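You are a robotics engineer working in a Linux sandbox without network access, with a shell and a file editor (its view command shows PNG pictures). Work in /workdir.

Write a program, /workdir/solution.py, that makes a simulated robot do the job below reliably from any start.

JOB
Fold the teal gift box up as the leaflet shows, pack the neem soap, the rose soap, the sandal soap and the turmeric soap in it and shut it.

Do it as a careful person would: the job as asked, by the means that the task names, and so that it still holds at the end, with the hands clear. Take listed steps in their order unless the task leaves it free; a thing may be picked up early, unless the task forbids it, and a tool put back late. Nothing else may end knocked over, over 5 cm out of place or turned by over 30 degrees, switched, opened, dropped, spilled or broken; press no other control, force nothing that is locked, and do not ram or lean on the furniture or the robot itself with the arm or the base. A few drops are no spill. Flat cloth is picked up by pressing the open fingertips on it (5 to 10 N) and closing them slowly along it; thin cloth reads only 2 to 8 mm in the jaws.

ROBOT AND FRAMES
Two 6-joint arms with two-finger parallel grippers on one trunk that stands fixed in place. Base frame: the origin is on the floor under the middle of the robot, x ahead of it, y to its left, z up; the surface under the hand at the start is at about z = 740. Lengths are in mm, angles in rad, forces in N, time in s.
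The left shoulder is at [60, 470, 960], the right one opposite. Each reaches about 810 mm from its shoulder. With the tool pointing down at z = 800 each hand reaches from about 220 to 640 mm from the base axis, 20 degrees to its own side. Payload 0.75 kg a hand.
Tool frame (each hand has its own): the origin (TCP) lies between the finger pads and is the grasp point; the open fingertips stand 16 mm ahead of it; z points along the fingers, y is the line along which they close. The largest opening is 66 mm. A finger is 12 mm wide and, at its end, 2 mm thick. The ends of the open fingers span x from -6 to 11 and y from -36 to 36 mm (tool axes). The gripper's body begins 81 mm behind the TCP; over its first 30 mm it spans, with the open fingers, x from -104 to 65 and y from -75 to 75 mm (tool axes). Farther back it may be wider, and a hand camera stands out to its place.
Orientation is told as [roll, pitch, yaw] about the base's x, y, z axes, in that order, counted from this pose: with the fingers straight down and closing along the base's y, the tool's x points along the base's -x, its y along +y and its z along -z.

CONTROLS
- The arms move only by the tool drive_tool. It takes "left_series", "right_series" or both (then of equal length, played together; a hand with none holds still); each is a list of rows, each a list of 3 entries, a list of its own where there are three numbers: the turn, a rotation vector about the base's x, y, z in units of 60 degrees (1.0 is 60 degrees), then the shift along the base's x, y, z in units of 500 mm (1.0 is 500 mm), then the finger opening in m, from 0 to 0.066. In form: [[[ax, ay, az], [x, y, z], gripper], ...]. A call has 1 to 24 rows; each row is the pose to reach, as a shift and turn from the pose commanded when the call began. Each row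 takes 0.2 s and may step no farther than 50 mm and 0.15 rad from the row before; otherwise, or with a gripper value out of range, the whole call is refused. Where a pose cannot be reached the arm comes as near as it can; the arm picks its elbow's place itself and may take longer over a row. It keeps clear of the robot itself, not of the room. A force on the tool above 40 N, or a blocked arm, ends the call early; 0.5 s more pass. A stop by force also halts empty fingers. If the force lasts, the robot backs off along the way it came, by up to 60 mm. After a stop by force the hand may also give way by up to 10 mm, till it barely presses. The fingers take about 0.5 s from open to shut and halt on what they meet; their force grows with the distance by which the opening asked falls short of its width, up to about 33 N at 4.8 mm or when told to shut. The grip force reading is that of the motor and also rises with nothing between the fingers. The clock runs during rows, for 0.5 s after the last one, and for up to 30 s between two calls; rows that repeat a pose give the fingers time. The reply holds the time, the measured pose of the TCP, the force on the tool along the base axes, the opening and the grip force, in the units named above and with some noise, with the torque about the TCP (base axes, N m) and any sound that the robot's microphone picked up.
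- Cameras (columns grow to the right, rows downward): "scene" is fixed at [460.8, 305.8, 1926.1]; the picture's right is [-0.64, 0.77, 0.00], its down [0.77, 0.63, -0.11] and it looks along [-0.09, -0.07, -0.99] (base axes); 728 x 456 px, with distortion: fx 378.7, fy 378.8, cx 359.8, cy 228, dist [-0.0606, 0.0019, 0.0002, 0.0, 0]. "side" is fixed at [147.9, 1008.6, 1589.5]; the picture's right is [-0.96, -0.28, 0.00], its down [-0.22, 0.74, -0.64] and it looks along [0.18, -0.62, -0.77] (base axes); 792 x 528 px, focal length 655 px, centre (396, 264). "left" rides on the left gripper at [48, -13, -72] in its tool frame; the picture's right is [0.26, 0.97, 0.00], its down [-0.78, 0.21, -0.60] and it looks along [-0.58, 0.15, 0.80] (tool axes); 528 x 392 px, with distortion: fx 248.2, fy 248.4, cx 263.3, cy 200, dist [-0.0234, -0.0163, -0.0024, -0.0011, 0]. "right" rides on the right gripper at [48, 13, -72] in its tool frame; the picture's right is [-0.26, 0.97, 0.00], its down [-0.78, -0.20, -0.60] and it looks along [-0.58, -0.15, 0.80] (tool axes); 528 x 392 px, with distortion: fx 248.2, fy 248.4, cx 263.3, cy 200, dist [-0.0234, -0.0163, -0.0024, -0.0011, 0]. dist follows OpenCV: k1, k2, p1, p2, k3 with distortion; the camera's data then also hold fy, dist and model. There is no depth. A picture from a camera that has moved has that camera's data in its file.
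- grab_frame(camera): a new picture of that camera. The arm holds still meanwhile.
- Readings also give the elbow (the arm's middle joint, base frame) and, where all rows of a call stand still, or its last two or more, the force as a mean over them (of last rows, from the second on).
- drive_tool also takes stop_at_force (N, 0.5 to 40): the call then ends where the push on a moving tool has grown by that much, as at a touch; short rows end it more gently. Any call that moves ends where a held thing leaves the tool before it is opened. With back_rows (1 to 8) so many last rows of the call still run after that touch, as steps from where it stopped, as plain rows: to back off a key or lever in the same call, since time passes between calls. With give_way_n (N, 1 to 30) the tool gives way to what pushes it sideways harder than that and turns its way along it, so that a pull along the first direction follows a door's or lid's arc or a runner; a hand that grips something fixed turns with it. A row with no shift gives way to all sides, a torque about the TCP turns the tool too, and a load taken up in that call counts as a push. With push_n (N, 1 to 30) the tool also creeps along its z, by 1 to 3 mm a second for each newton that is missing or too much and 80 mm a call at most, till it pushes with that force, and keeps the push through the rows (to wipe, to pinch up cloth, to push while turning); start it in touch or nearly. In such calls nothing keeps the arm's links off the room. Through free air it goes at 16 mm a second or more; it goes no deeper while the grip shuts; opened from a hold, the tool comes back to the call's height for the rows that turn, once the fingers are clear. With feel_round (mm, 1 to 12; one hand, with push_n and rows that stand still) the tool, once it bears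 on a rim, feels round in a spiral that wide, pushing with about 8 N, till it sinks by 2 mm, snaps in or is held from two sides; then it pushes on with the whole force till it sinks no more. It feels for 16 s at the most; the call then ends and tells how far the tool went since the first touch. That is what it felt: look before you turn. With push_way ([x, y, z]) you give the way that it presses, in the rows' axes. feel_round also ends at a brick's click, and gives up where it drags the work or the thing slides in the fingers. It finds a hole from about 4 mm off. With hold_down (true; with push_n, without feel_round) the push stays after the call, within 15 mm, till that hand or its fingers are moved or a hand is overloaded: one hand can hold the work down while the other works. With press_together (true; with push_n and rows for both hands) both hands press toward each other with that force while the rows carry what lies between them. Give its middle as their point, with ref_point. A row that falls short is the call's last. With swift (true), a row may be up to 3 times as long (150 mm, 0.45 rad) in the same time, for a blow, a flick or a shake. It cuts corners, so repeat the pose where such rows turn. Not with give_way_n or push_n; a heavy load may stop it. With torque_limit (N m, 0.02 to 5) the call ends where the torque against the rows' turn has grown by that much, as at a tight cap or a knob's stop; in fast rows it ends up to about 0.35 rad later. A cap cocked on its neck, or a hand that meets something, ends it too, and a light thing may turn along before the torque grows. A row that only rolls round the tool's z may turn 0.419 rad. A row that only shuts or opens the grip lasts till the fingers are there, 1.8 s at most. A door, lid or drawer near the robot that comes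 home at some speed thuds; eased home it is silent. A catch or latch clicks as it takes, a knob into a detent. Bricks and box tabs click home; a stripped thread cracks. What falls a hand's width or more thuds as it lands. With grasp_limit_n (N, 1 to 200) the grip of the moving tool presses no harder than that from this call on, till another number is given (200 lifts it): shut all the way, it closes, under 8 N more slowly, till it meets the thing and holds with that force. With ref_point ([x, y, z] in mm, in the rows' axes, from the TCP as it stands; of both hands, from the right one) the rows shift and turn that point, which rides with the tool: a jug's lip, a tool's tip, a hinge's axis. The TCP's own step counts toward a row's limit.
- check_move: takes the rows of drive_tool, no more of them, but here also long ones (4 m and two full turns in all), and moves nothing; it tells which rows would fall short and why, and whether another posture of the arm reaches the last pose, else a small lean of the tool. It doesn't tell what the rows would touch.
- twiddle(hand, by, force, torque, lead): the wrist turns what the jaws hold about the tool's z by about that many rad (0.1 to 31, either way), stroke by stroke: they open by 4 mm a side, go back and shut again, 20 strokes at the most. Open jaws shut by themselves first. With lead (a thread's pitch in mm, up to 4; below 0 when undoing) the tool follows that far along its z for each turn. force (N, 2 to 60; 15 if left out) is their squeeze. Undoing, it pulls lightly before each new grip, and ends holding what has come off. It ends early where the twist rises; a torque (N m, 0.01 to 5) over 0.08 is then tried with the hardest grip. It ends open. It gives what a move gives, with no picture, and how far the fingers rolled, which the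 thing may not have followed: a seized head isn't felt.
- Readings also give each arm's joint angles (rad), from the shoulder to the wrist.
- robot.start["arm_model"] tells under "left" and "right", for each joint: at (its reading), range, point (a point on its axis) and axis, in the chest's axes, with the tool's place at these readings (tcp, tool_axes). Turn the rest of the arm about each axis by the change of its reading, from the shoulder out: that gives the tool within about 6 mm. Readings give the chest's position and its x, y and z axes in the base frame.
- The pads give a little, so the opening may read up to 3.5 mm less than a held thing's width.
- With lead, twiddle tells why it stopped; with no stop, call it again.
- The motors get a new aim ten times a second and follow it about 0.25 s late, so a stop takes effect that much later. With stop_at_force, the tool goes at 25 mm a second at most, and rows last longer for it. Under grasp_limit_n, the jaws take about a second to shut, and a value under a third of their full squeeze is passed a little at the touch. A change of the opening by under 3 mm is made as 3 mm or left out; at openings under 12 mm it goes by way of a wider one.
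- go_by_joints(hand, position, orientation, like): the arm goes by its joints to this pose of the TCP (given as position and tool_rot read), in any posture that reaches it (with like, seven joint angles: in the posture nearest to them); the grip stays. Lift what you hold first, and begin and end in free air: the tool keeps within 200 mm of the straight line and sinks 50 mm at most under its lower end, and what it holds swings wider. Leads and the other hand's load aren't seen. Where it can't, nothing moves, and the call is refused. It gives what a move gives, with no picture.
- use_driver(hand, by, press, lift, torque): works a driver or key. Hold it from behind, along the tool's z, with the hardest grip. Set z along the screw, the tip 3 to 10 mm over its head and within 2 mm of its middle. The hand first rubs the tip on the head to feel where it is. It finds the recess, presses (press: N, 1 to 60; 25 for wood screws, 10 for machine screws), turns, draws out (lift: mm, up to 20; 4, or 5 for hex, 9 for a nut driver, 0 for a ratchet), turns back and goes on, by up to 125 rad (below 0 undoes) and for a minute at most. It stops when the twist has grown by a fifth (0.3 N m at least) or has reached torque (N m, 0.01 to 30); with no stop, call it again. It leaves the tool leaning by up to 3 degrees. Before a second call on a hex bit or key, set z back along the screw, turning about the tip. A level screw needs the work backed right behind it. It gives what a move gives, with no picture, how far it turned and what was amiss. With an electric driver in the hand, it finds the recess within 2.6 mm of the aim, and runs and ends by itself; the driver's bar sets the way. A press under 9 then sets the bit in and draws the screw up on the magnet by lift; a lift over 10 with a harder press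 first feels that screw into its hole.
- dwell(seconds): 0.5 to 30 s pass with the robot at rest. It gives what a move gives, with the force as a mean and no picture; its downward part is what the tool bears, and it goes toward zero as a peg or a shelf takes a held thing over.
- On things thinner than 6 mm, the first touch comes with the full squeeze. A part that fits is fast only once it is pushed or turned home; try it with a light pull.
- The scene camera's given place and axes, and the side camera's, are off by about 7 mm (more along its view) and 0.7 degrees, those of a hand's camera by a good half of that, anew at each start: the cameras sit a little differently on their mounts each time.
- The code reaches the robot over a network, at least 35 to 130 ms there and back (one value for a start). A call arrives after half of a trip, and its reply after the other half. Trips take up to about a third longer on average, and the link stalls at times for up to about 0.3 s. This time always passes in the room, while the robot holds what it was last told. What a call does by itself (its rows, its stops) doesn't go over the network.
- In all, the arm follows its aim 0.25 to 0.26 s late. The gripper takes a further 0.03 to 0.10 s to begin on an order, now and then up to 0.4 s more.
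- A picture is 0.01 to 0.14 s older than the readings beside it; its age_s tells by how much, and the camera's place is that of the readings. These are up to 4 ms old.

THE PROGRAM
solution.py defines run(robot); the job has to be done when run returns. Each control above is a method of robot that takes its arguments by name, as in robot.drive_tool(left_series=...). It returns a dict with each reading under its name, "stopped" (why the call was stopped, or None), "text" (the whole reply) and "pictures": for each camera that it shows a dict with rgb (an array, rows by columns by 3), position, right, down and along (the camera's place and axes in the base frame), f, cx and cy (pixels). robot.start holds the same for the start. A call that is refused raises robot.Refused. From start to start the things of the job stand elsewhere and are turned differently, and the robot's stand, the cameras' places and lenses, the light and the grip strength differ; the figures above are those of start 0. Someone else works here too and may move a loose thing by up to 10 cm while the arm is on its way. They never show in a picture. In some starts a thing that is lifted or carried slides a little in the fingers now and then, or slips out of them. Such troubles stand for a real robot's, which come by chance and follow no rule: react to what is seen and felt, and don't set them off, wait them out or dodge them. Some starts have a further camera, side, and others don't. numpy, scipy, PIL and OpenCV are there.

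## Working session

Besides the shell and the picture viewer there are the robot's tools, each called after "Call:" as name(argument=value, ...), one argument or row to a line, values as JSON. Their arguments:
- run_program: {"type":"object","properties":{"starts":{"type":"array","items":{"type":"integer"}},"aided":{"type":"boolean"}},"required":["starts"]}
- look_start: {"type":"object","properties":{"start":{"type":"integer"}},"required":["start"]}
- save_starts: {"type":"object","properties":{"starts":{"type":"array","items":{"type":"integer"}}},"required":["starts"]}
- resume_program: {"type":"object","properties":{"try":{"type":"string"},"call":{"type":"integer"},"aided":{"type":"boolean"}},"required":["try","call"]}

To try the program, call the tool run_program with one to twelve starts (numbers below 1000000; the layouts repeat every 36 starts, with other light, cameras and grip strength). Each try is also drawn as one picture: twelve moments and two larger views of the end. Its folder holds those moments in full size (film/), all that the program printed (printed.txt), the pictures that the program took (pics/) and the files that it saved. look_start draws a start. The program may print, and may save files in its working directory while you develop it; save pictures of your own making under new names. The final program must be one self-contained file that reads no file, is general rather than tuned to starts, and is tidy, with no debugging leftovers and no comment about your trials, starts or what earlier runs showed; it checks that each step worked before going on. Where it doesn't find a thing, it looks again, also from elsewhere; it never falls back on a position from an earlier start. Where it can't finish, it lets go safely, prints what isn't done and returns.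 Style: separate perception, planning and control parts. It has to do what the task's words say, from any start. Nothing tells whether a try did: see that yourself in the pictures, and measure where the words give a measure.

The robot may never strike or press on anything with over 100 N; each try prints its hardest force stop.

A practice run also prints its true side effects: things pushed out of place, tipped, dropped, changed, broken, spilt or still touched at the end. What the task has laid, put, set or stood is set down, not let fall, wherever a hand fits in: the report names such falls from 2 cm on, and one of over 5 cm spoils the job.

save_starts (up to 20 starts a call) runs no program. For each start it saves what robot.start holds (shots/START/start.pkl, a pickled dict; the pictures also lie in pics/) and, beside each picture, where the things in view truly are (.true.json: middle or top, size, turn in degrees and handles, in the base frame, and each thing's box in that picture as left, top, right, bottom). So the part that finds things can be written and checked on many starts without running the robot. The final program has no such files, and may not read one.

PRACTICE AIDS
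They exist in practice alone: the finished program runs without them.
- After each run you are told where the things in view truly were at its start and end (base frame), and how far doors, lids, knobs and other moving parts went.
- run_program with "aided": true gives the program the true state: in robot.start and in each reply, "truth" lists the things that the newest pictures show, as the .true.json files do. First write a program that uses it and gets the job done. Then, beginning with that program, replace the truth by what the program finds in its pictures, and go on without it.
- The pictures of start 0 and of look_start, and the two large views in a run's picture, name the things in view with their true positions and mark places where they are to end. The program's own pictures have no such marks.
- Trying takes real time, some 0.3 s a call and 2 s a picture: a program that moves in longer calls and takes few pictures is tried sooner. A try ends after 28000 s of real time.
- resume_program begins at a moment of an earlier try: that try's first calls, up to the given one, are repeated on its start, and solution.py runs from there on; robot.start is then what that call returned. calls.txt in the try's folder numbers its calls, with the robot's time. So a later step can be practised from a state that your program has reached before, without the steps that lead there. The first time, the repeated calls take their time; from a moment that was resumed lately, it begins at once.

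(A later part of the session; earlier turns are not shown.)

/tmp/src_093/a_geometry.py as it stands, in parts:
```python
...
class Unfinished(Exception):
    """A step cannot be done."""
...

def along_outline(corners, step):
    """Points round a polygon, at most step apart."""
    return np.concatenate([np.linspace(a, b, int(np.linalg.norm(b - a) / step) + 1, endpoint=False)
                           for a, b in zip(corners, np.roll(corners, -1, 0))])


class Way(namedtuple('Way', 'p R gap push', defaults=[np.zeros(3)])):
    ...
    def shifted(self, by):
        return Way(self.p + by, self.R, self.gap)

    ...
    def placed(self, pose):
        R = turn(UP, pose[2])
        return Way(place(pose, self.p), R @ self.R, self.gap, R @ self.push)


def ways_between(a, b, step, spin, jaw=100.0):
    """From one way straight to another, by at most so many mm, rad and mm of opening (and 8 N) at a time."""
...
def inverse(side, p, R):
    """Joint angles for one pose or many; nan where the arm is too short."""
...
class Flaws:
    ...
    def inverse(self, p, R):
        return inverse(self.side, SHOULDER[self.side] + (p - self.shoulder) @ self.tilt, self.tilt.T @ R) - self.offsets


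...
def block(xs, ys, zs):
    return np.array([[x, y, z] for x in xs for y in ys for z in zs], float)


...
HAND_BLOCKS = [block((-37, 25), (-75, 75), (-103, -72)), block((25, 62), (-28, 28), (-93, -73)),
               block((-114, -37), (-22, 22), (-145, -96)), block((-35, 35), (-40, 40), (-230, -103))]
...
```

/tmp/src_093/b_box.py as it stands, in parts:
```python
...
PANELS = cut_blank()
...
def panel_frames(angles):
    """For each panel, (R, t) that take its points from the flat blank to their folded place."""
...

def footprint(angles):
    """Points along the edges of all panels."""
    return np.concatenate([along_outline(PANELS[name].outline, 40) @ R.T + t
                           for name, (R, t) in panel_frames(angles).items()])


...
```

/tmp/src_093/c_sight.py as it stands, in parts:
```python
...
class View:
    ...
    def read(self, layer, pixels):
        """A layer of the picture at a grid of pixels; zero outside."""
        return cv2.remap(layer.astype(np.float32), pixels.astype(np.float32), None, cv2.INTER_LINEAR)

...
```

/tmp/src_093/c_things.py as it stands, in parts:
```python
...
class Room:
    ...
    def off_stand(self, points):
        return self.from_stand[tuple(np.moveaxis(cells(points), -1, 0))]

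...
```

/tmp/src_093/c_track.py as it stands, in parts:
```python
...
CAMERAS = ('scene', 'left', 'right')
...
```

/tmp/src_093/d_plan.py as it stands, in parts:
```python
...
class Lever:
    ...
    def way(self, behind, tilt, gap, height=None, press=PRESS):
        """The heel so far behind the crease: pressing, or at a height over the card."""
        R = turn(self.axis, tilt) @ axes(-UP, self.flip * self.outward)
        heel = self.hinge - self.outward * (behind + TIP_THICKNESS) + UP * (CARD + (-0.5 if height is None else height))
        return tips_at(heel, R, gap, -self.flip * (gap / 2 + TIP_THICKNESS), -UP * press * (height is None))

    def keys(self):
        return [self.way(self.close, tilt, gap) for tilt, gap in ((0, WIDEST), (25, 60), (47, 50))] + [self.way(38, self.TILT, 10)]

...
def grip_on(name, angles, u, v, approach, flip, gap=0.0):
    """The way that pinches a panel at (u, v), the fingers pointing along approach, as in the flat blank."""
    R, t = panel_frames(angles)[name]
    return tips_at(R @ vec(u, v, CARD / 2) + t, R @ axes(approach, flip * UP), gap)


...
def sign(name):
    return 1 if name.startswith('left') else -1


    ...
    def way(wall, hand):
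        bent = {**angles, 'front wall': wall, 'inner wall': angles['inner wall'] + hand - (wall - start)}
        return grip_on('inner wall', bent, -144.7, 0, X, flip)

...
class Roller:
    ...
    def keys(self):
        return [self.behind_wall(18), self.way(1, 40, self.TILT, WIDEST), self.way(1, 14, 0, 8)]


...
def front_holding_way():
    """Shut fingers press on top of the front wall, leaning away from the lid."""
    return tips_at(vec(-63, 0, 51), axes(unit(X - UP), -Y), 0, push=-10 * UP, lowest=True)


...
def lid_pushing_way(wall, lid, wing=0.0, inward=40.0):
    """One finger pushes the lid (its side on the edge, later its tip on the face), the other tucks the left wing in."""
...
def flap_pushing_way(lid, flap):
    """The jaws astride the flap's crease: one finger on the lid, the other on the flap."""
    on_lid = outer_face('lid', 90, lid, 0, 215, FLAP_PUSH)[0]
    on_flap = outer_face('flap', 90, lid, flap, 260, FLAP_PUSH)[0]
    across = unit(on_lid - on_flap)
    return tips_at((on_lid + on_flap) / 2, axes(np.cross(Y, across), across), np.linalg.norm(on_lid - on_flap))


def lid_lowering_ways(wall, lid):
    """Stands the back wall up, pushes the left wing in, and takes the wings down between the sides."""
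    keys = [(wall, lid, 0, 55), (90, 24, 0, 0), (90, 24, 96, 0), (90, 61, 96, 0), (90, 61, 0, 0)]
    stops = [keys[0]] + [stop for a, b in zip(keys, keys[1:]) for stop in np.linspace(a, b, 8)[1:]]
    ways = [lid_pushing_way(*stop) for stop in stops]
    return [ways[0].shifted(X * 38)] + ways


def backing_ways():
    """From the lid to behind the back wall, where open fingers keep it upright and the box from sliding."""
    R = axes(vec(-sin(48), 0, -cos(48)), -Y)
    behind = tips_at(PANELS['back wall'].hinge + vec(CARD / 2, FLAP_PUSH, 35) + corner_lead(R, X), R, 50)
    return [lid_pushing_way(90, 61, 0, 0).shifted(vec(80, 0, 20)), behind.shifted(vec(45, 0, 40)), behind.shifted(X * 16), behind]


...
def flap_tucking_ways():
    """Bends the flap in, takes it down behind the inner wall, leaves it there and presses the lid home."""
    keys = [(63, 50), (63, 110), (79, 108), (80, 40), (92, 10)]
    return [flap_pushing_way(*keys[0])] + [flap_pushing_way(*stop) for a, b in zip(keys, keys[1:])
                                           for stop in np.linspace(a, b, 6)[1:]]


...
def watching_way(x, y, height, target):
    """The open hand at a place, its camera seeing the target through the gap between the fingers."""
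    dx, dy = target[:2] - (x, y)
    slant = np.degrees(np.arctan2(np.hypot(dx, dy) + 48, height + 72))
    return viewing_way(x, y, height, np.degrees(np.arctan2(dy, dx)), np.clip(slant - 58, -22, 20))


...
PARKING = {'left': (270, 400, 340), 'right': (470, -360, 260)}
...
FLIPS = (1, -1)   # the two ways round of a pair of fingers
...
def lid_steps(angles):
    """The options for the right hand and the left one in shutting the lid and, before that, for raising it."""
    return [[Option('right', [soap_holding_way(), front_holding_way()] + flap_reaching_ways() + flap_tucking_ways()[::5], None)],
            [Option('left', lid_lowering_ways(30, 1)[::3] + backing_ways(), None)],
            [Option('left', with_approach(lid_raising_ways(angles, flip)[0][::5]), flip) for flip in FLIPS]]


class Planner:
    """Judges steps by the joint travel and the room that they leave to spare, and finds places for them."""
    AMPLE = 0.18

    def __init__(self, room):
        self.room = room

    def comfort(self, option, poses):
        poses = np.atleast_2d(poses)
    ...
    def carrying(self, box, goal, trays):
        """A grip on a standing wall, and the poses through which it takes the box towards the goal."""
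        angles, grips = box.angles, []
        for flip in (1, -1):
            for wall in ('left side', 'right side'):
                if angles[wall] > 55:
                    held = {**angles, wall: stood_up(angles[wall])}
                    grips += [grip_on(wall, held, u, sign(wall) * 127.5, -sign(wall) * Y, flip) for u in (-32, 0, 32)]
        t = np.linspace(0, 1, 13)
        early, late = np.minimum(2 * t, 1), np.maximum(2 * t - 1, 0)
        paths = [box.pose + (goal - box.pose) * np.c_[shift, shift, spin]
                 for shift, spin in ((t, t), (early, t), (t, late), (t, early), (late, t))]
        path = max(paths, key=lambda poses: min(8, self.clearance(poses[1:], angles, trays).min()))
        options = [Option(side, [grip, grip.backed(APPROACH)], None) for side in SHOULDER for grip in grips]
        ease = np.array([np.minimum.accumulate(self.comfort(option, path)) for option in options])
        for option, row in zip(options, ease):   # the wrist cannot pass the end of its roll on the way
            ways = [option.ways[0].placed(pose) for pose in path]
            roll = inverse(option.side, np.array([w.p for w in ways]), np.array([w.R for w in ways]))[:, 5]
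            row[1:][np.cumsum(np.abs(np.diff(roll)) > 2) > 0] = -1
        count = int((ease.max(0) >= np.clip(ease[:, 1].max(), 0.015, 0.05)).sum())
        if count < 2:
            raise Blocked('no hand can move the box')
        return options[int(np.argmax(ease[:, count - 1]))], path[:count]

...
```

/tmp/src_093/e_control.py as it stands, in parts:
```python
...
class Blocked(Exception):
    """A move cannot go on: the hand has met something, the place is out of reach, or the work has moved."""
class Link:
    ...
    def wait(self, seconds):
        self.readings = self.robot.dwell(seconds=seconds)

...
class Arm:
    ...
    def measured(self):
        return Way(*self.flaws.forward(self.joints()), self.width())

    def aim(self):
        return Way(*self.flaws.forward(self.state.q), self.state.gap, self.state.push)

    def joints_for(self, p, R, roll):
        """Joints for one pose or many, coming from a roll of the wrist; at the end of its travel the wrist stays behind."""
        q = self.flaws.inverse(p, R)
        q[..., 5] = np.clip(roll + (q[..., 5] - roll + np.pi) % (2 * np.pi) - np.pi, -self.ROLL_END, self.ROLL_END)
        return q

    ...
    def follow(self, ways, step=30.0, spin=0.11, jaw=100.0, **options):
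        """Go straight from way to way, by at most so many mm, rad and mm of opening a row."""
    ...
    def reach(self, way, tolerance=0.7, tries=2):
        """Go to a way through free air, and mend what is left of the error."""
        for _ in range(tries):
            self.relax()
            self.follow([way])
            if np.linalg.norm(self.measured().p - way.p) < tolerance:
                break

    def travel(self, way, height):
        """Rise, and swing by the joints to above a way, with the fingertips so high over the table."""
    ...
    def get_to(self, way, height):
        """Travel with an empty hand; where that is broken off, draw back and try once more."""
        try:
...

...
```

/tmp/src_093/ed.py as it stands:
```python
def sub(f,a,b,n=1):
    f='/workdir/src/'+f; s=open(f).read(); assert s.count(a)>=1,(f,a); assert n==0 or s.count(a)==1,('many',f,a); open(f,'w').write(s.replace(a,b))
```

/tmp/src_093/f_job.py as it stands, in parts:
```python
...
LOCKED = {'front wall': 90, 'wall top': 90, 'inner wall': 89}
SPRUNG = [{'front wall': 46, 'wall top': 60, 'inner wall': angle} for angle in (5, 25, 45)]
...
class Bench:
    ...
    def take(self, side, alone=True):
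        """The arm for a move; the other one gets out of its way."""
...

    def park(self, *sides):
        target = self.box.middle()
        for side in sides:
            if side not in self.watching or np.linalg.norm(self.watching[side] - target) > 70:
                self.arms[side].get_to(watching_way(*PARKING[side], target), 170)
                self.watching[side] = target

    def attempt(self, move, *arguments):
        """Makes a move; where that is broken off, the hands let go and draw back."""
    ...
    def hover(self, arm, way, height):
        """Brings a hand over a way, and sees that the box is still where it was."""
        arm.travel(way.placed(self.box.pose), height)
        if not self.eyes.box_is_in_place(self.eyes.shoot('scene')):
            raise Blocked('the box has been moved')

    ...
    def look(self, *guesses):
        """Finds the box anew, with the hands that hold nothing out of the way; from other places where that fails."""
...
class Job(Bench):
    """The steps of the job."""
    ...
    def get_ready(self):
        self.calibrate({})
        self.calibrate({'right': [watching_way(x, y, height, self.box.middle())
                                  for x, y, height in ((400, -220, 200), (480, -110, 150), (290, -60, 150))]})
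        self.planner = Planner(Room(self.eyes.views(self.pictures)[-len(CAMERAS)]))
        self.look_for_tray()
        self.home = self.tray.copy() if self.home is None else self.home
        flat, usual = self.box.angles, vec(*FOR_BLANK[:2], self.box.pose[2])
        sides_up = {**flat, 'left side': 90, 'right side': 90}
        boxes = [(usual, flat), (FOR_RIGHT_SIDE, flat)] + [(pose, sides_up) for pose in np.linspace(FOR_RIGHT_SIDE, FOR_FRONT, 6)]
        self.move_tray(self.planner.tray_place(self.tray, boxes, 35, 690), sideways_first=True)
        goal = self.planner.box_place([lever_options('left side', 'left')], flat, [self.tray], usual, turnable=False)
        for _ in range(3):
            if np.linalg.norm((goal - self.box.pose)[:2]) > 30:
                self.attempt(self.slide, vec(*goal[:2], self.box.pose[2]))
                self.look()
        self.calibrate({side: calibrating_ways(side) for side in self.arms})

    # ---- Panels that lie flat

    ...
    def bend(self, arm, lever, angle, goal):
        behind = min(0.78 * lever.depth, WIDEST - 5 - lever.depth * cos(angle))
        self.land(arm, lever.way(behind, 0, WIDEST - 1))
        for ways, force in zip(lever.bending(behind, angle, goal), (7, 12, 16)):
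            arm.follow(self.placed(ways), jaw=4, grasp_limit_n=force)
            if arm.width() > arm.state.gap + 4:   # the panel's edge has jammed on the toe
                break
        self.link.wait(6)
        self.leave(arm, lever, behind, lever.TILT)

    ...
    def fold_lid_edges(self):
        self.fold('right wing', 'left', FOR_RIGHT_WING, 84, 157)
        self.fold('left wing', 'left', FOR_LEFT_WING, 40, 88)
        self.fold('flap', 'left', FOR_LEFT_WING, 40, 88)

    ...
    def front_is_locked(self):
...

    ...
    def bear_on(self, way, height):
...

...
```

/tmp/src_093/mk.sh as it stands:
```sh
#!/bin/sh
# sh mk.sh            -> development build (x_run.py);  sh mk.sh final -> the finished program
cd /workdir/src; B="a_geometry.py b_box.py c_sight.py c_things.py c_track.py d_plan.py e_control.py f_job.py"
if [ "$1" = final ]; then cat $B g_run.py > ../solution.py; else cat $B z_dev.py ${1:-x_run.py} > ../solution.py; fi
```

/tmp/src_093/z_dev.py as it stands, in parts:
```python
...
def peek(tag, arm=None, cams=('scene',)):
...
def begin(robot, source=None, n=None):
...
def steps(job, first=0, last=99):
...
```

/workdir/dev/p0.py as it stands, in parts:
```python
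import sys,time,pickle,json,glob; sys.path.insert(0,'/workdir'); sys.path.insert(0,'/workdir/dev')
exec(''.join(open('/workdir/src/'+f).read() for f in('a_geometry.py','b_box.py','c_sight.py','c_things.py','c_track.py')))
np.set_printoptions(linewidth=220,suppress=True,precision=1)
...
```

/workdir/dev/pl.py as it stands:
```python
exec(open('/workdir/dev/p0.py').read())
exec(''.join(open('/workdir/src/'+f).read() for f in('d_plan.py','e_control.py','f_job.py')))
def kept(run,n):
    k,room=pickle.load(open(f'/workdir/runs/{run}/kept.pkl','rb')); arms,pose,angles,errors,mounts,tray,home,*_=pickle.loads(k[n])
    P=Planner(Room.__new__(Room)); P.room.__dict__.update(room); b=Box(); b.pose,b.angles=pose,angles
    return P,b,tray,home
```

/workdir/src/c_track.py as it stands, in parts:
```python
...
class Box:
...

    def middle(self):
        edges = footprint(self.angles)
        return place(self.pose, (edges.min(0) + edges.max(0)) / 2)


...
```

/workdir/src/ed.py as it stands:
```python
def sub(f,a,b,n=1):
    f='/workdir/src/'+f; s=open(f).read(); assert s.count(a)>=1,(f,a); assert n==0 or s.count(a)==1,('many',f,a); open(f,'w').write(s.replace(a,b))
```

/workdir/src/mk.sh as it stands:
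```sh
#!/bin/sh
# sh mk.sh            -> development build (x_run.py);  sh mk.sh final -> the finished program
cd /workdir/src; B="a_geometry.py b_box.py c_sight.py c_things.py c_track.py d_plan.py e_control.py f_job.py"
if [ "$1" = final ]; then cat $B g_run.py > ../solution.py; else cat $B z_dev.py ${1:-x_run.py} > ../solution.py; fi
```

View /workdir/runs/093_start1/film.png

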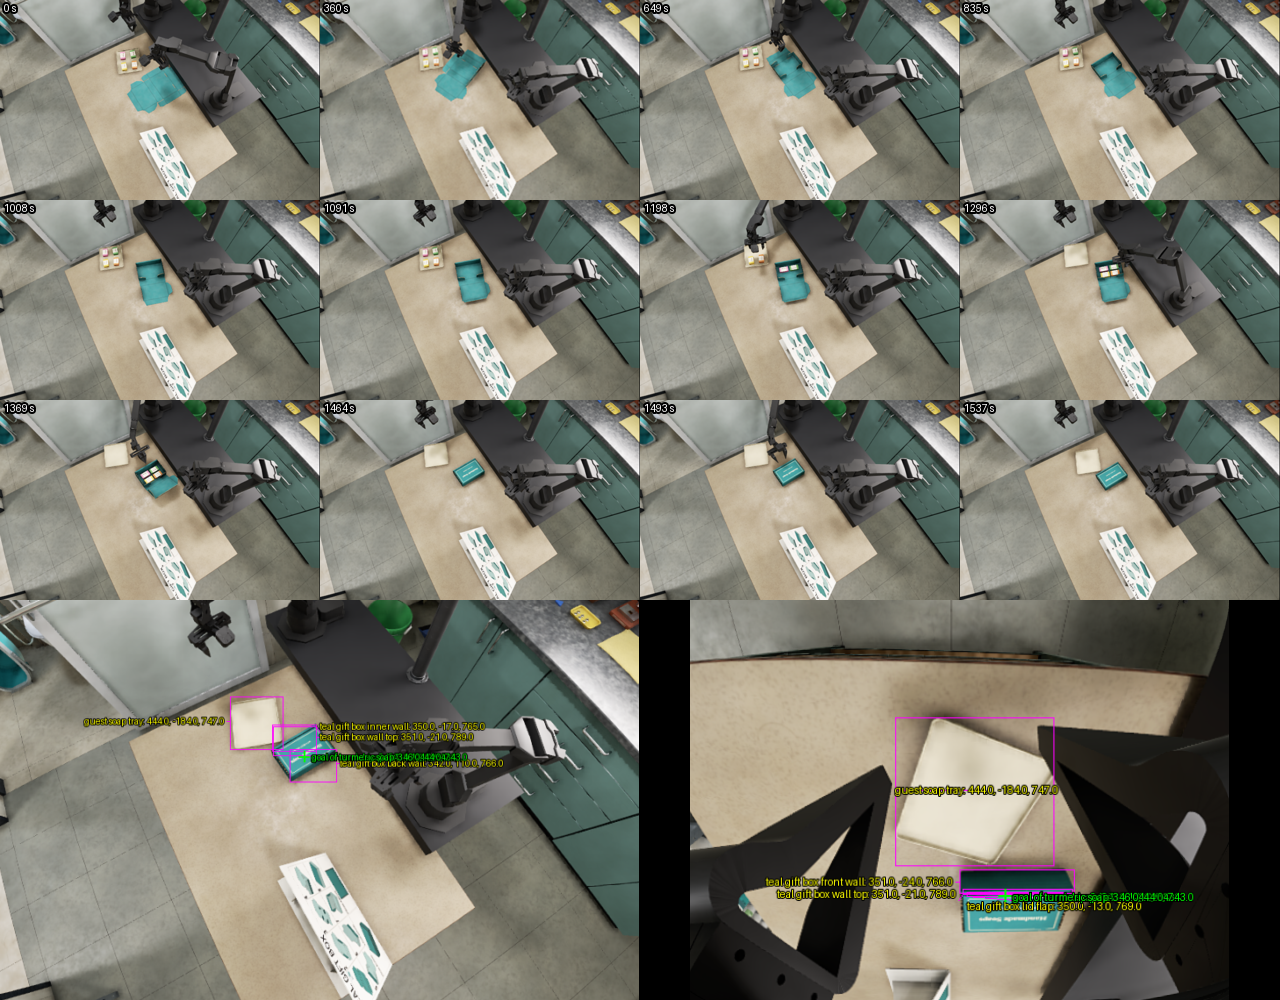

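```bash
cd /workdir; sed -n 618,634p runs/093_start11/calls.txt; cat > /tmp/t3.py <<'EOF'
exec(open('/workdir/dev/pl.py').read())
from scipy.spatial import cKDTree
np.set_printoptions(precision=2,suppress=True,linewidth=200)
def grid(xs,ys,zs): return np.array([[x,y,z] for x in np.linspace(*xs) for y in np.linspace(*ys) for z in np.linspace(*zs)])
def hull(w):
    g=w.gap/2
    parts={'rail':grid((-37,25,5),(-75,75,11),(-72,-103,3)),'cam':grid((25,62,3),(-28,28,4),(-73,-93,2)),'d405':grid((-114,-37,6),(-22,22,3),(-96,-145,4)),'wrist':grid((-35,35,4),(-40,40,4),(-103,-230,7))}
    parts['fing']=np.array([[x*h,s*(g+t*k),z] for z,h,t in ((16,6,2.5),(0,10,8),(-20,16,16),(-35,22,19),(-50,27,21),(-70,27,21)) for x in (-1,0,1) for s in (-1,1) for k in (0,1)])
    return {k:w.p+v@w.R.T for k,v in parts.items()}
P,b,tray,home=kept('093_start11',614)
ang={**b.angles,'back wall':90,'lid':61,'left wing':87,'right wing':90,'flap':52}
fr=panel_frames(ang); pts={}
for n,(R,t) in fr.items():
    o=PANELS[n].outline; c=o.mean(0); pts[n]=np.concatenate([along_outline(c+(o-c)*s,4) for s in np.linspace(0.1,1,10)])@R.T+t
R=hull(flap_tucking_ways()[0]); RT=cKDTree(np.concatenate(list(R.values())))
ways=[lid_pushing_way(90,61,0,0)]+backing_ways()[:-1]; k=0
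for a,c in zip(ways,ways[1:]):
    for w in ways_between(a,c,30,0.11):
        k+=1; H=hull(w); W=w.placed(b.pose); q=inverse('left',W.p,W.R); HH=np.concatenate(list(hull(W).values()))
        d=min((cKDTree(p).query(h)[0].min(),n,hn) for n,p in pts.items() for hn,h in H.items())
        r=min((RT.query(h)[0].min(),hn) for hn,h in H.items())
        print(k,np.int32(w.p),int(w.gap),'q',q,'box %.0f %s %s'%d,'right %.0f %s'%r,'plat %.0f'%np.maximum(HH[:,0]-183,HH[:,2]-830).min(),'table %.0f'%(HH[:,2].min()-740),'stand %.0f'%P.room.off_stand(HH).min())
EOF
python3 /tmp/t3.py
```

```text
618 1282.8 s drive_tool
619 1283.6 s drive_tool
620 1285.0 s drive_tool
621 1287.5 s drive_tool
622 1289.1 s drive_tool
623 1289.9 s drive_tool
624 1295.4 s drive_tool
625 1300.6 s drive_tool
626 1306.1 s drive_tool
627 1309.3 s drive_tool
628 1311.3 s drive_tool
629 1313.3 s drive_tool
630 1317.7 s drive_tool
631 1322.4 s drive_tool
632 1322.5 s grab_frame
633 1322.7 s grab_frame
634 1322.8 s grab_frame
1 [ 22  92 114] 65 q [-1.12  0.46  1.65 -0.1   0.78  0.35] box 19 lid fing right 28 rail plat 36 table 98 stand 321
2 [ 49  92 121] 65 q [-1.11  0.38  1.76 -0.11  0.75  0.38] box 38 lid fing right 49 rail plat 32 table 104 stand 301
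3 [ 76  92 127] 65 q [-1.09  0.3   1.87 -0.12  0.73  0.4 ] box 56 lid fing right 62 rail plat 34 table 111 stand 285
4 [ 84  67 121] 62 q [-1.    0.28  1.95 -0.25  0.6   0.59] box 55 lid fing right 51 rail plat 45 table 105 stand 247
5 [ 92  41 115] 60 q [-0.91  0.28  2.01 -0.46  0.49  0.87] box 54 lid fing right 56 rail plat 59 table 98 stand 209
6 [100  16 109] 57 q [-0.81  0.29  2.06 -0.77  0.44  1.24] box 53 lid fing right 53 d405 plat 68 table 92 stand 169
7 [108  -9 102] 55 q [-0.71  0.33  2.08 -1.11  0.45  1.65] box 52 back wall fing right 54 d405 plat 78 table 87 stand 135
8 [117 -34  96] 52 q [-0.62  0.37  2.09 -1.38  0.51  1.99] box 53 lid fing right 70 d405 plat 99 table 81 stand 104
9 [125 -60  90] 50 q [-0.52  0.44  2.07 -1.55  0.61  2.23] box 55 lid fing right 89 d405 plat 122 table 75 stand 67
10 [110 -60  70] 50 q [-0.55  0.51  2.03 -1.62  0.6   2.29] box 32 lid fing right 71 d405 plat 125 table 55 stand 82
11 [ 96 -60  50] 50 q [-0.58  0.59  1.99 -1.69  0.58  2.34] box 14 back wall fing right 56 d405 plat 127 table 35 stand 90
```

```bash
cd /workdir; grep -B4 -A5 '!! 395' runs/093_start17/log.txt | cut -c1-250; sed -n '/== shutting/,/== putting/p' runs/093_start1/log.txt | cut -c1-200; grep -A12 '!! 392' runs/093_start2/log.txt | cut -c1-200; cd src; python3 - <<'EOF'
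from ed import sub
sub('f_job.py',"FOR_RIGHT_WING, 84, 157)","FOR_RIGHT_WING, 88, 157)")
EOF
cat > x_lid.py <<'EOF'
def close_lid(self):
    right, left = self.bear_on(front_holding_way(), 80), self.take('left', alone=False)
    ways = self.placed(lid_lowering_ways(self.box.angles['back wall'], self.box.angles['lid']))
    left.travel(ways[0], 190)
    left.reach(ways[0])
    cuts = (1, 9, 16, 18, 20, 23, 30)
    for a, b in zip(cuts, cuts[1:]):
        left.follow(ways[a:b], step=12); peek(f'low{b}', left, CAMERAS); peek('  holder', right)
    raise Unfinished('enough')
Job.close_lid = close_lid
def run(robot):
    job = begin(robot, '093_start11', 614)
    steps(job, 6, 7)
EOF
sh mk.sh x_lid.py
```

```text
  !! 380 ['r']  ['heard: click, click'] [ 0 -1 -8]
387 t819 look [341 -54  96] e [-2.3  1.2 -0.2] 437/1  fw=84(90) wt=69(80) iw=86(99) rfe=82(90) 3.2s
  lock_front
   pinch 8.6 20.9
  !! 395 ['r']  ["right hand out of reach, approached as far as the arm can: row 1 (row 1: the arm can't take that p [1 1 0]
   blocked in lock_front out of reach
  free_hands
400 t844 look [340 -55  96] e [-2.8  1.2  0. ] 418/1  fw=83(89) wt=75(84) iw=78(96) rfe=83(90) 2.8s
== folding the wings and the flap
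  carry [350. -10. 112.]
== shutting the lid
  carry [350.  20.  95.]
   pinch 2.1 24.2
662 t1309 look [348  20  94] e [-1.1  1.   0.1] 363/0  wt=70(95) iw=79(84) lfe=84(90) rfe=81(90) 1.2s
  raise_lid
   pinch 2.1 24.1
684 t1357 look [348  19  93] e [-1.   0.2  0. ] 304/2  wt=101(95) iw=79(84) bw=26 l=7(0) f=41(46) lfe=84(90) rfe=82(90) 2.4s
  close_lid
  tuck_flap
708 t1422 look [353   9  94] e [-0.8 -1.1  0.6] 232/2  fw=91(89) wt=101(94) iw=79(85) bw=80 l=71(67) f=36(38) lfe=84(90) lw=90 rfe=81(90) rw=90(91) 3.0s
  tuck_again
  tuck_flap
724 t1464 look [355   1  93] e [-1.2 -0.8  0. ] 358/0  wt=101(94) iw=79(85) bw=93 l=84(91) f=91(88) lfe=84(90) lw=90 rfe=82(90) rw=90(89) 3.3s
  press_lid
734 t1485 look [355   1  93] e [-0.8 -0.8 -0. ] 404/2  wt=101(94) iw=79(85) bw=100 l=78(93) f=90(86) lfe=84(90) lw=90 rfe=82(90) rw=90(89) 3.0s
== putting the tray back
  !! 392 ['r'] stopped in row 2 (right hand): the force on the tool passed its limit  [] [-4 -6  0]
   blocked in lock_front stopped in row 2 (right hand): the force on the to
  free_hands
397 t843 look [345 -47  95] e [-2.3  2.2 -0.4] 355/0  fw=87(90) wt=73(82) iw=88(98) 2.5s
== folding the wings and the flap
  carry [350. -10. 112.]
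   pinch 1.9 27.4
410 t875 look [352 -11 111] e [-2.6  1.8 -0.3] 283/0  wt=75(82) iw=88(98) 1.1s
  prise left [176. -97.] 1
   touch left -0.1 err [-0.3, 0.1, 0.5]
   slack 0.5
   widths 45.1/46 g0.1 F26
424 t902 look [351 -10 111] e [-2.1  1.8 -0.1] 305/0  wt=75(82) iw=88(98) rw=32(34) 1.1s
```

Call:
resume_program(
  try="093_start11",
  call=614,
  aided=true,
)

```text
start 11: the program ran to its end; ended at 1307 s after 40 calls; force stops 0; side effects: soap dish was pushed out of place; gift box roll is still touched; gift box lid is still touched; picture: runs/094_start11/film.png
truly, at the start (base frame, mm): teal gift box middle [308.0, 143.0, 741.0], turned -101.0 degrees; neem soap middle [352.0, -230.0, 754.0], turned 102.0 degrees; teal gift box inside top [310.0, 143.0, 743.0], turned -101.0 degrees; rose soap middle [435.0, -217.0, 754.0], turned 97.0 degrees; sandal soap middle [336.0, -127.0, 754.0], turned 95.0 degrees; turmeric soap middle [419.0, -115.0, 754.0], turned 101.0 degrees; teal gift box back wall middle [397.0, 125.0, 741.0], turned to -0.0 degrees (shut 90.0, open 0.0); teal gift box lid middle [481.0, 108.0, 741.0], turned to -0.0 degrees (shut 90.0, open 0.0); teal gift box left back ear middle [421.0, 248.0, 741.0], turned to 0.0 degrees (shut 90.0, open 0.0); teal gift box left lid wing middle [507.0, 220.0, 741.0], turned to 0.0 degrees (shut 90.0, open 0.0); teal gift box left side middle [333.0, 266.0, 741.0], turned to 0.0 degrees (shut 90.0, open 0.0); teal gift box right back ear middle [372.0, 2.0, 741.0], turned to 0.0 degrees (shut 90.0, open 0.0); teal gift box right lid wing middle [461.0, -5.0, 741.0], turned to 0.0 degrees (shut 90.0, open 0.0); teal gift box right side middle [283.0, 20.0, 741.0], turned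 to 0.0 degrees (shut 90.0, open 0.0); teal gift box lid flap middle [561.0, 92.0, 741.0], turned to 0.0 degrees (shut 90.0, open 0.0); teal gift box front wall middle [219.0, 161.0, 741.0], turned to -0.0 degrees (shut 90.0, open 0.0)
truly, at the end (base frame, mm): teal gift box middle [360.0, -9.0, 741.0], turned 16.0 degrees; neem soap middle [323.0, -34.0, 753.0], turned 14.0 degrees; teal gift box inside top [360.0, -7.0, 743.0], turned 16.0 degrees; rose soap middle [405.0, -16.0, 753.0], turned -164.0 degrees; sandal soap middle [315.0, 12.0, 753.0], turned -166.0 degrees; turmeric soap middle [391.0, 37.0, 753.0], turned -164.0 degrees; teal gift box wall top middle [377.0, -70.0, 789.0], turned to 93.9 degrees (shut 90.0, open 0.0); teal gift box inner wall middle [376.0, -66.0, 765.0], turned to 85.2 degrees (shut 90.0, open 0.0); teal gift box front wall middle [378.0, -73.0, 766.0], turned to 89.7 degrees (shut 90.0, open 0.0); teal gift box left lid wing middle [262.0, -27.0, 825.0], turned to 84.3 degrees (shut 90.0, open 0.0); teal gift box left front ear middle [307.0, -89.0, 766.0], turned to 90.2 degrees (shut 90.0, open 0.0); teal gift box lid flap middle [370.0, -44.0, 879.0], turned to 51.0 degrees (shut 90.0, open 0.0); teal gift box lid middle [353.0, 15.0, 835.0], turned to 41.5 degrees (shut 90.0, open 0.0); teal gift box left side middle [262.0, -36.0, 766.0], turned to 89.7 degrees (shut 90.0, open 0.0); teal gift box left back ear middle [272.0, 29.0, 766.0], turned to 96.8 degrees (shut 90.0, open 0.0); teal gift box right side middle [458.0, 18.0, 766.0], turned to 89.6 degrees (shut 90.0, open 0.0)
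truly, parts that move: teal gift box back wall turns from 90 (shut) to 0 (open) degrees: -0 at the start, -0.7 to 67 on the way, 30.4 at the end; teal gift box lid turns from 90 (shut) to 0 (open) degrees: -0 at the start, -0 to 41.6 on the way, 41.5 at the end; teal gift box left back ear turns from 90 (shut) to 0 (open) degrees: 0 at the start, -21.9 to 151.7 on the way, 96.8 at the end; teal gift box left lid wing turns from 90 (shut) to 0 (open) degrees: 0 at the start, 0 to 91.4 on the way, 84.3 at the end; teal gift box left side turns from 90 (shut) to 0 (open) degrees: 0 at the start, 0 to 144.2 on the way, 89.7 at the end; teal gift box right back ear turns from 90 (shut) to 0 (open) degrees: 0 at the start, -29 to 149.5 on the way, 85.5 at the end; teal gift box right lid wing turns from 90 (shut) to 0 (open) degrees: 0 at the start, 0 to 145.1 on the way, 83.1 at the end; teal gift box right side turns from 90 (shut) to 0 (open) degrees: 0 at the start, 0 to 147.1 on the way, 89.6 at the end
UNFINISHED shutting the lid enough
```

```bash
cd /workdir; cut -c1-220 runs/094_start11/log.txt
```

```text
== shutting the lid
      628 low9 l err [ 2. -1.  1.] w 66.0/65 g 0.1 F [19.  5.  1.] | [-10.  -2.   0.] fw=89 wt=95 iw=84 l=16 f=51 ls=90 lfe=90 lbe=90 lw=50 rs=90
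      629   holder r err [-3.  1. -3.] w 0.0/0 g 19.2 F [ 1.  1. 13.] | [-10.  -2.   0.]
      633 low16 l err [-0.  4.  1.] w 51.1/51 g 0.3 F [21.  6. -0.] | [-10.  -2.   0.] l=21 lw=85
      634   holder r err [-3.  1. -3.] w 0.0/0 g 19.2 F [ 0.  1. 13.] | [-10.  -2.   0.]
      638 low18 l err [-0.  3.  4.] w 49.3/50 g 0.5 F [10.  3.  4.] | [-10.  -2.   0.] l=28 lw=88
      639   holder r err [-3.  1. -3.] w 0.0/0 g 18.9 F [ 1. -0. 13.] | [-10.  -2.   0.]
      643 low20 l err [-1.  2.  4.] w 49.5/49 g 1.6 F [22.  4.  3.] | [-10.  -2.   0.] l=40
      644   holder r err [-3.  1. -3.] w 0.0/0 g 19.5 F [-0.  0. 14.] | [-10.  -2.   0.]
      648 low23 l err [-2.  1. 19.] w 46.5/48 g 7.5 F [ 6.  6. 22.] | [-17.  -2.   4.] l=42 lbe=97 lw=91
      649   holder r err [-7. -2. -4.] w 0.0/0 g 18.9 F [-3. -2. 14.] | [-17.  -2.   4.]
      653 low30 l err [-1. -5. 15.] w 64.6/65 g 0.0 F [24.  7.  9.] | [-20.  -1.   6.] lw=84
      654   holder r err [-8. -2. -5.] w 0.0/0 g 19.0 F [-2. -2. 13.] | [-20.  -1.   6.]
UNFINISHED enough
```

```bash
cd /workdir/src; cat > /tmp/e5.py <<'EOF'
from ed import sub
f='d_plan.py'
sub(f,'''    keys = [(wall, lid, 0, 55), (90, 24, 0, 0), (90, 24, 96, 0), (90, 61, 96, 0), (90, 61, 0, 0)]
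    stops = [keys[0]] + [stop for a, b in zip(keys, keys[1:]) for stop in np.linspace(a, b, 8)[1:]]
    ways = [lid_pushing_way(*stop) for stop in stops]
    return [ways[0].shifted(X * 38)] + ways
''','''    keys = [(wall, lid, 0, 55), (90, 24, 0, 0), (90, 24, 106, 0), (90, 61, 106, 0)]
    ways = [lid_pushing_way(*stop) for stop in through(keys, 7)]
    return [ways[0].shifted(X * 38)] + ways


def wing_leaving_ways():
    return [lid_pushing_way(90, 61, wing, 0) for wing in np.linspace(90, 0, 7)]
''')
sub(f,'''    keys = [(63, 50), (63, 110), (79, 108), (80, 40), (92, 10)]
    return [flap_pushing_way(*keys[0])] + [flap_pushing_way(*stop) for a, b in zip(keys, keys[1:])
                                           for stop in np.linspace(a, b, 6)[1:]]
''','''    return [flap_pushing_way(*stop) for stop in through([(63, 50), (63, 110), (79, 108), (80, 40), (92, 10)], 5)]
''')
sub(f,"lid_lowering_ways(30, 1)[::3] + backing_ways()","lid_lowering_ways(30, 1)[::3] + wing_leaving_ways()[::3] + backing_ways()")
sub('a_geometry.py','''def along_outline(''','''def through(keys, count):
    """The keys, with each step from one to the next cut into so many."""
    return [np.asarray(keys[0], float)] + [stop for a, b in zip(keys, keys[1:]) for stop in np.linspace(a, b, count + 1)[1:]]


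def along_outline(''')
sub(f,'''                    grips += [grip_on(wall, held, u, sign(wall) * 127.5, -sign(wall) * Y, flip) for u in (-32, 0, 32)]
''','''                    grips += [grip_on(wall, held, u, sign(wall) * 127.5, -sign(wall) * Y, flip) for u in (-32, 0, 32)]
        room = np.minimum([room_from_lid(grip, angles) for grip in grips], 20)
        grips = [grip for grip, spare in zip(grips, room) if spare > room.max() - 5]
''')
sub(f,'''class Planner:''','''def room_from_lid(way, angles):
    """How far a hand that comes down to a way stays from the edges of the lid, its wings and the flap."""
    edges = (footprint(angles, ('lid', 'flap', 'left wing', 'right wing')) - way.p) @ way.R
    blocks = HAND_BLOCKS + [block((-27, 27), (-40, 40), (-72, 16))]
    return min(np.maximum(corners.min(0) - (0, 0, 999) - edges, edges - corners.max(0)).max(1).min() for corners in blocks)


class Planner:''')
sub('b_box.py','''def footprint(angles):
    """Points along the edges of all panels."""
    return np.concatenate([along_outline(PANELS[name].outline, 40) @ R.T + t
                           for name, (R, t) in panel_frames(angles).items()])
''','''def footprint(angles, names=tuple(PANELS)):
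    """Points along the edges of the panels."""
    return np.concatenate([along_outline(PANELS[name].outline, 40) @ R.T + t
                           for name, (R, t) in panel_frames(angles).items() if name in names])
''')
sub('c_track.py','''    def middle(self):''','''    def height(self):
        return footprint(self.angles)[:, 2].max()

    def middle(self):''')
f='f_job.py'
sub(f,"self.arms[side].get_to(watching_way(*PARKING[side], target), 170)","self.arms[side].get_to(watching_way(*PARKING[side], target), max(170, self.box.height() + 20))")
sub(f,"        arm.travel(way.placed(self.box.pose), height)\n","        arm.travel(way.placed(self.box.pose), max(height, self.box.height() + 15))\n")
sub(f,'''        left.travel(ways[0], 190)
        left.reach(ways[0])
        left.follow(ways[1:], step=12)
''','''        left.travel(ways[0], max(190, self.box.height() + 15))
        left.reach(ways[0])
        left.follow(ways[1:], step=12)
        if left.lag() > 11:
            left.follow(ways[::-1])
            raise Blocked('a wing has caught on a side')
        left.follow(self.placed(wing_leaving_ways()), step=12)
''')
sub(f,"FOR_RIGHT_WING, 88, 157)","FOR_RIGHT_WING, 90, 157)")
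sub(f,"        self.link.wait(6)\n","        self.link.wait(9 if goal > 120 else 6)   # card takes its set slowly\n")
sub(f,'''            for _ in range(3):
                if self.box.angles['front wall'] < 72:
                    break
                self.attempt(self.lock_front, rolling.choice, seating.ways[0])
                self.look(LOCKED, *SPRUNG)
                if self.front_is_locked() and self.link.clicks >= (1 if again else 2):
''','''            for tries in range(3):
                if self.box.angles['front wall'] < 72:
                    break
                is_home = self.attempt(self.lock_front, rolling.choice, seating.ways[0]) or tries == 2
                self.look(LOCKED, *SPRUNG)
                if is_home and self.front_is_locked() and self.link.clicks >= (1 if again else 2):
''')
f='e_control.py'
sub(f,'''    def joints_for(''','''    def lag(self):
        return np.linalg.norm(self.measured().p - self.aim().p)

    def joints_for(''')
sub(f,"if np.linalg.norm(self.measured().p - way.p) < tolerance:","if self.lag() < tolerance:")
EOF
PYTHONPATH=. python3 /tmp/e5.py; cat > /tmp/t4.py <<'EOF'
exec(open('/workdir/dev/pl.py').read())
P,b,tray,home=kept('093_start11',614)
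for bw,l in ((0,0),(29,2),(50,20),(50,50),(90,69),(88,92)):
    a={**b.angles,'back wall':bw,'lid':l}
    print(bw,l,[round(room_from_lid(grip_on(w,a,u,sign(w)*127.5,-sign(w)*Y,f),a)) for w in('left side','right side') for f in FLIPS for u in(-32,0,32)])
EOF
python3 /tmp/t4.py; grep -n "footprint(" *.py | head -20
```

```text
0 0 [103, 92, 60, 107, 83, 51, 98, 83, 51, 100, 86, 60]
29 2 [86, 61, 45, 63, 50, 37, 55, 42, 29, 84, 58, 40]
50 20 [59, 27, 4, 16, 1, -11, 7, -6, -11, 51, 19, -5]
50 50 [19, -9, -18, -11, -19, -29, -11, -20, -29, 15, -13, -18]
90 69 [-24, -24, -26, -19, -23, -26, -19, -23, -26, -23, -24, -26]
88 92 [-16, -21, -22, -22, -22, -22, -22, -22, -22, -16, -21, -22]
b_box.py:63:def footprint(angles, names=tuple(PANELS)):
c_sight.py:265:    score, middle, tries = partial(likeness, views), footprint(dict(zip(CREASES, x[ANGLES]))).mean(0), [x]
c_track.py:16:        return footprint(self.angles)[:, 2].max()
c_track.py:19:        edges = footprint(self.angles)
d_plan.py:342:    edges = (footprint(angles, ('lid', 'flap', 'left wing', 'right wing')) - way.p) @ way.R
d_plan.py:379:        poses, edges = np.atleast_2d(poses), footprint(angles)
d_plan.py:427:        clear = outside(np.concatenate([place(pose, footprint(angles)) for pose, angles in boxes]), poses, TRAY).min(1)
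```

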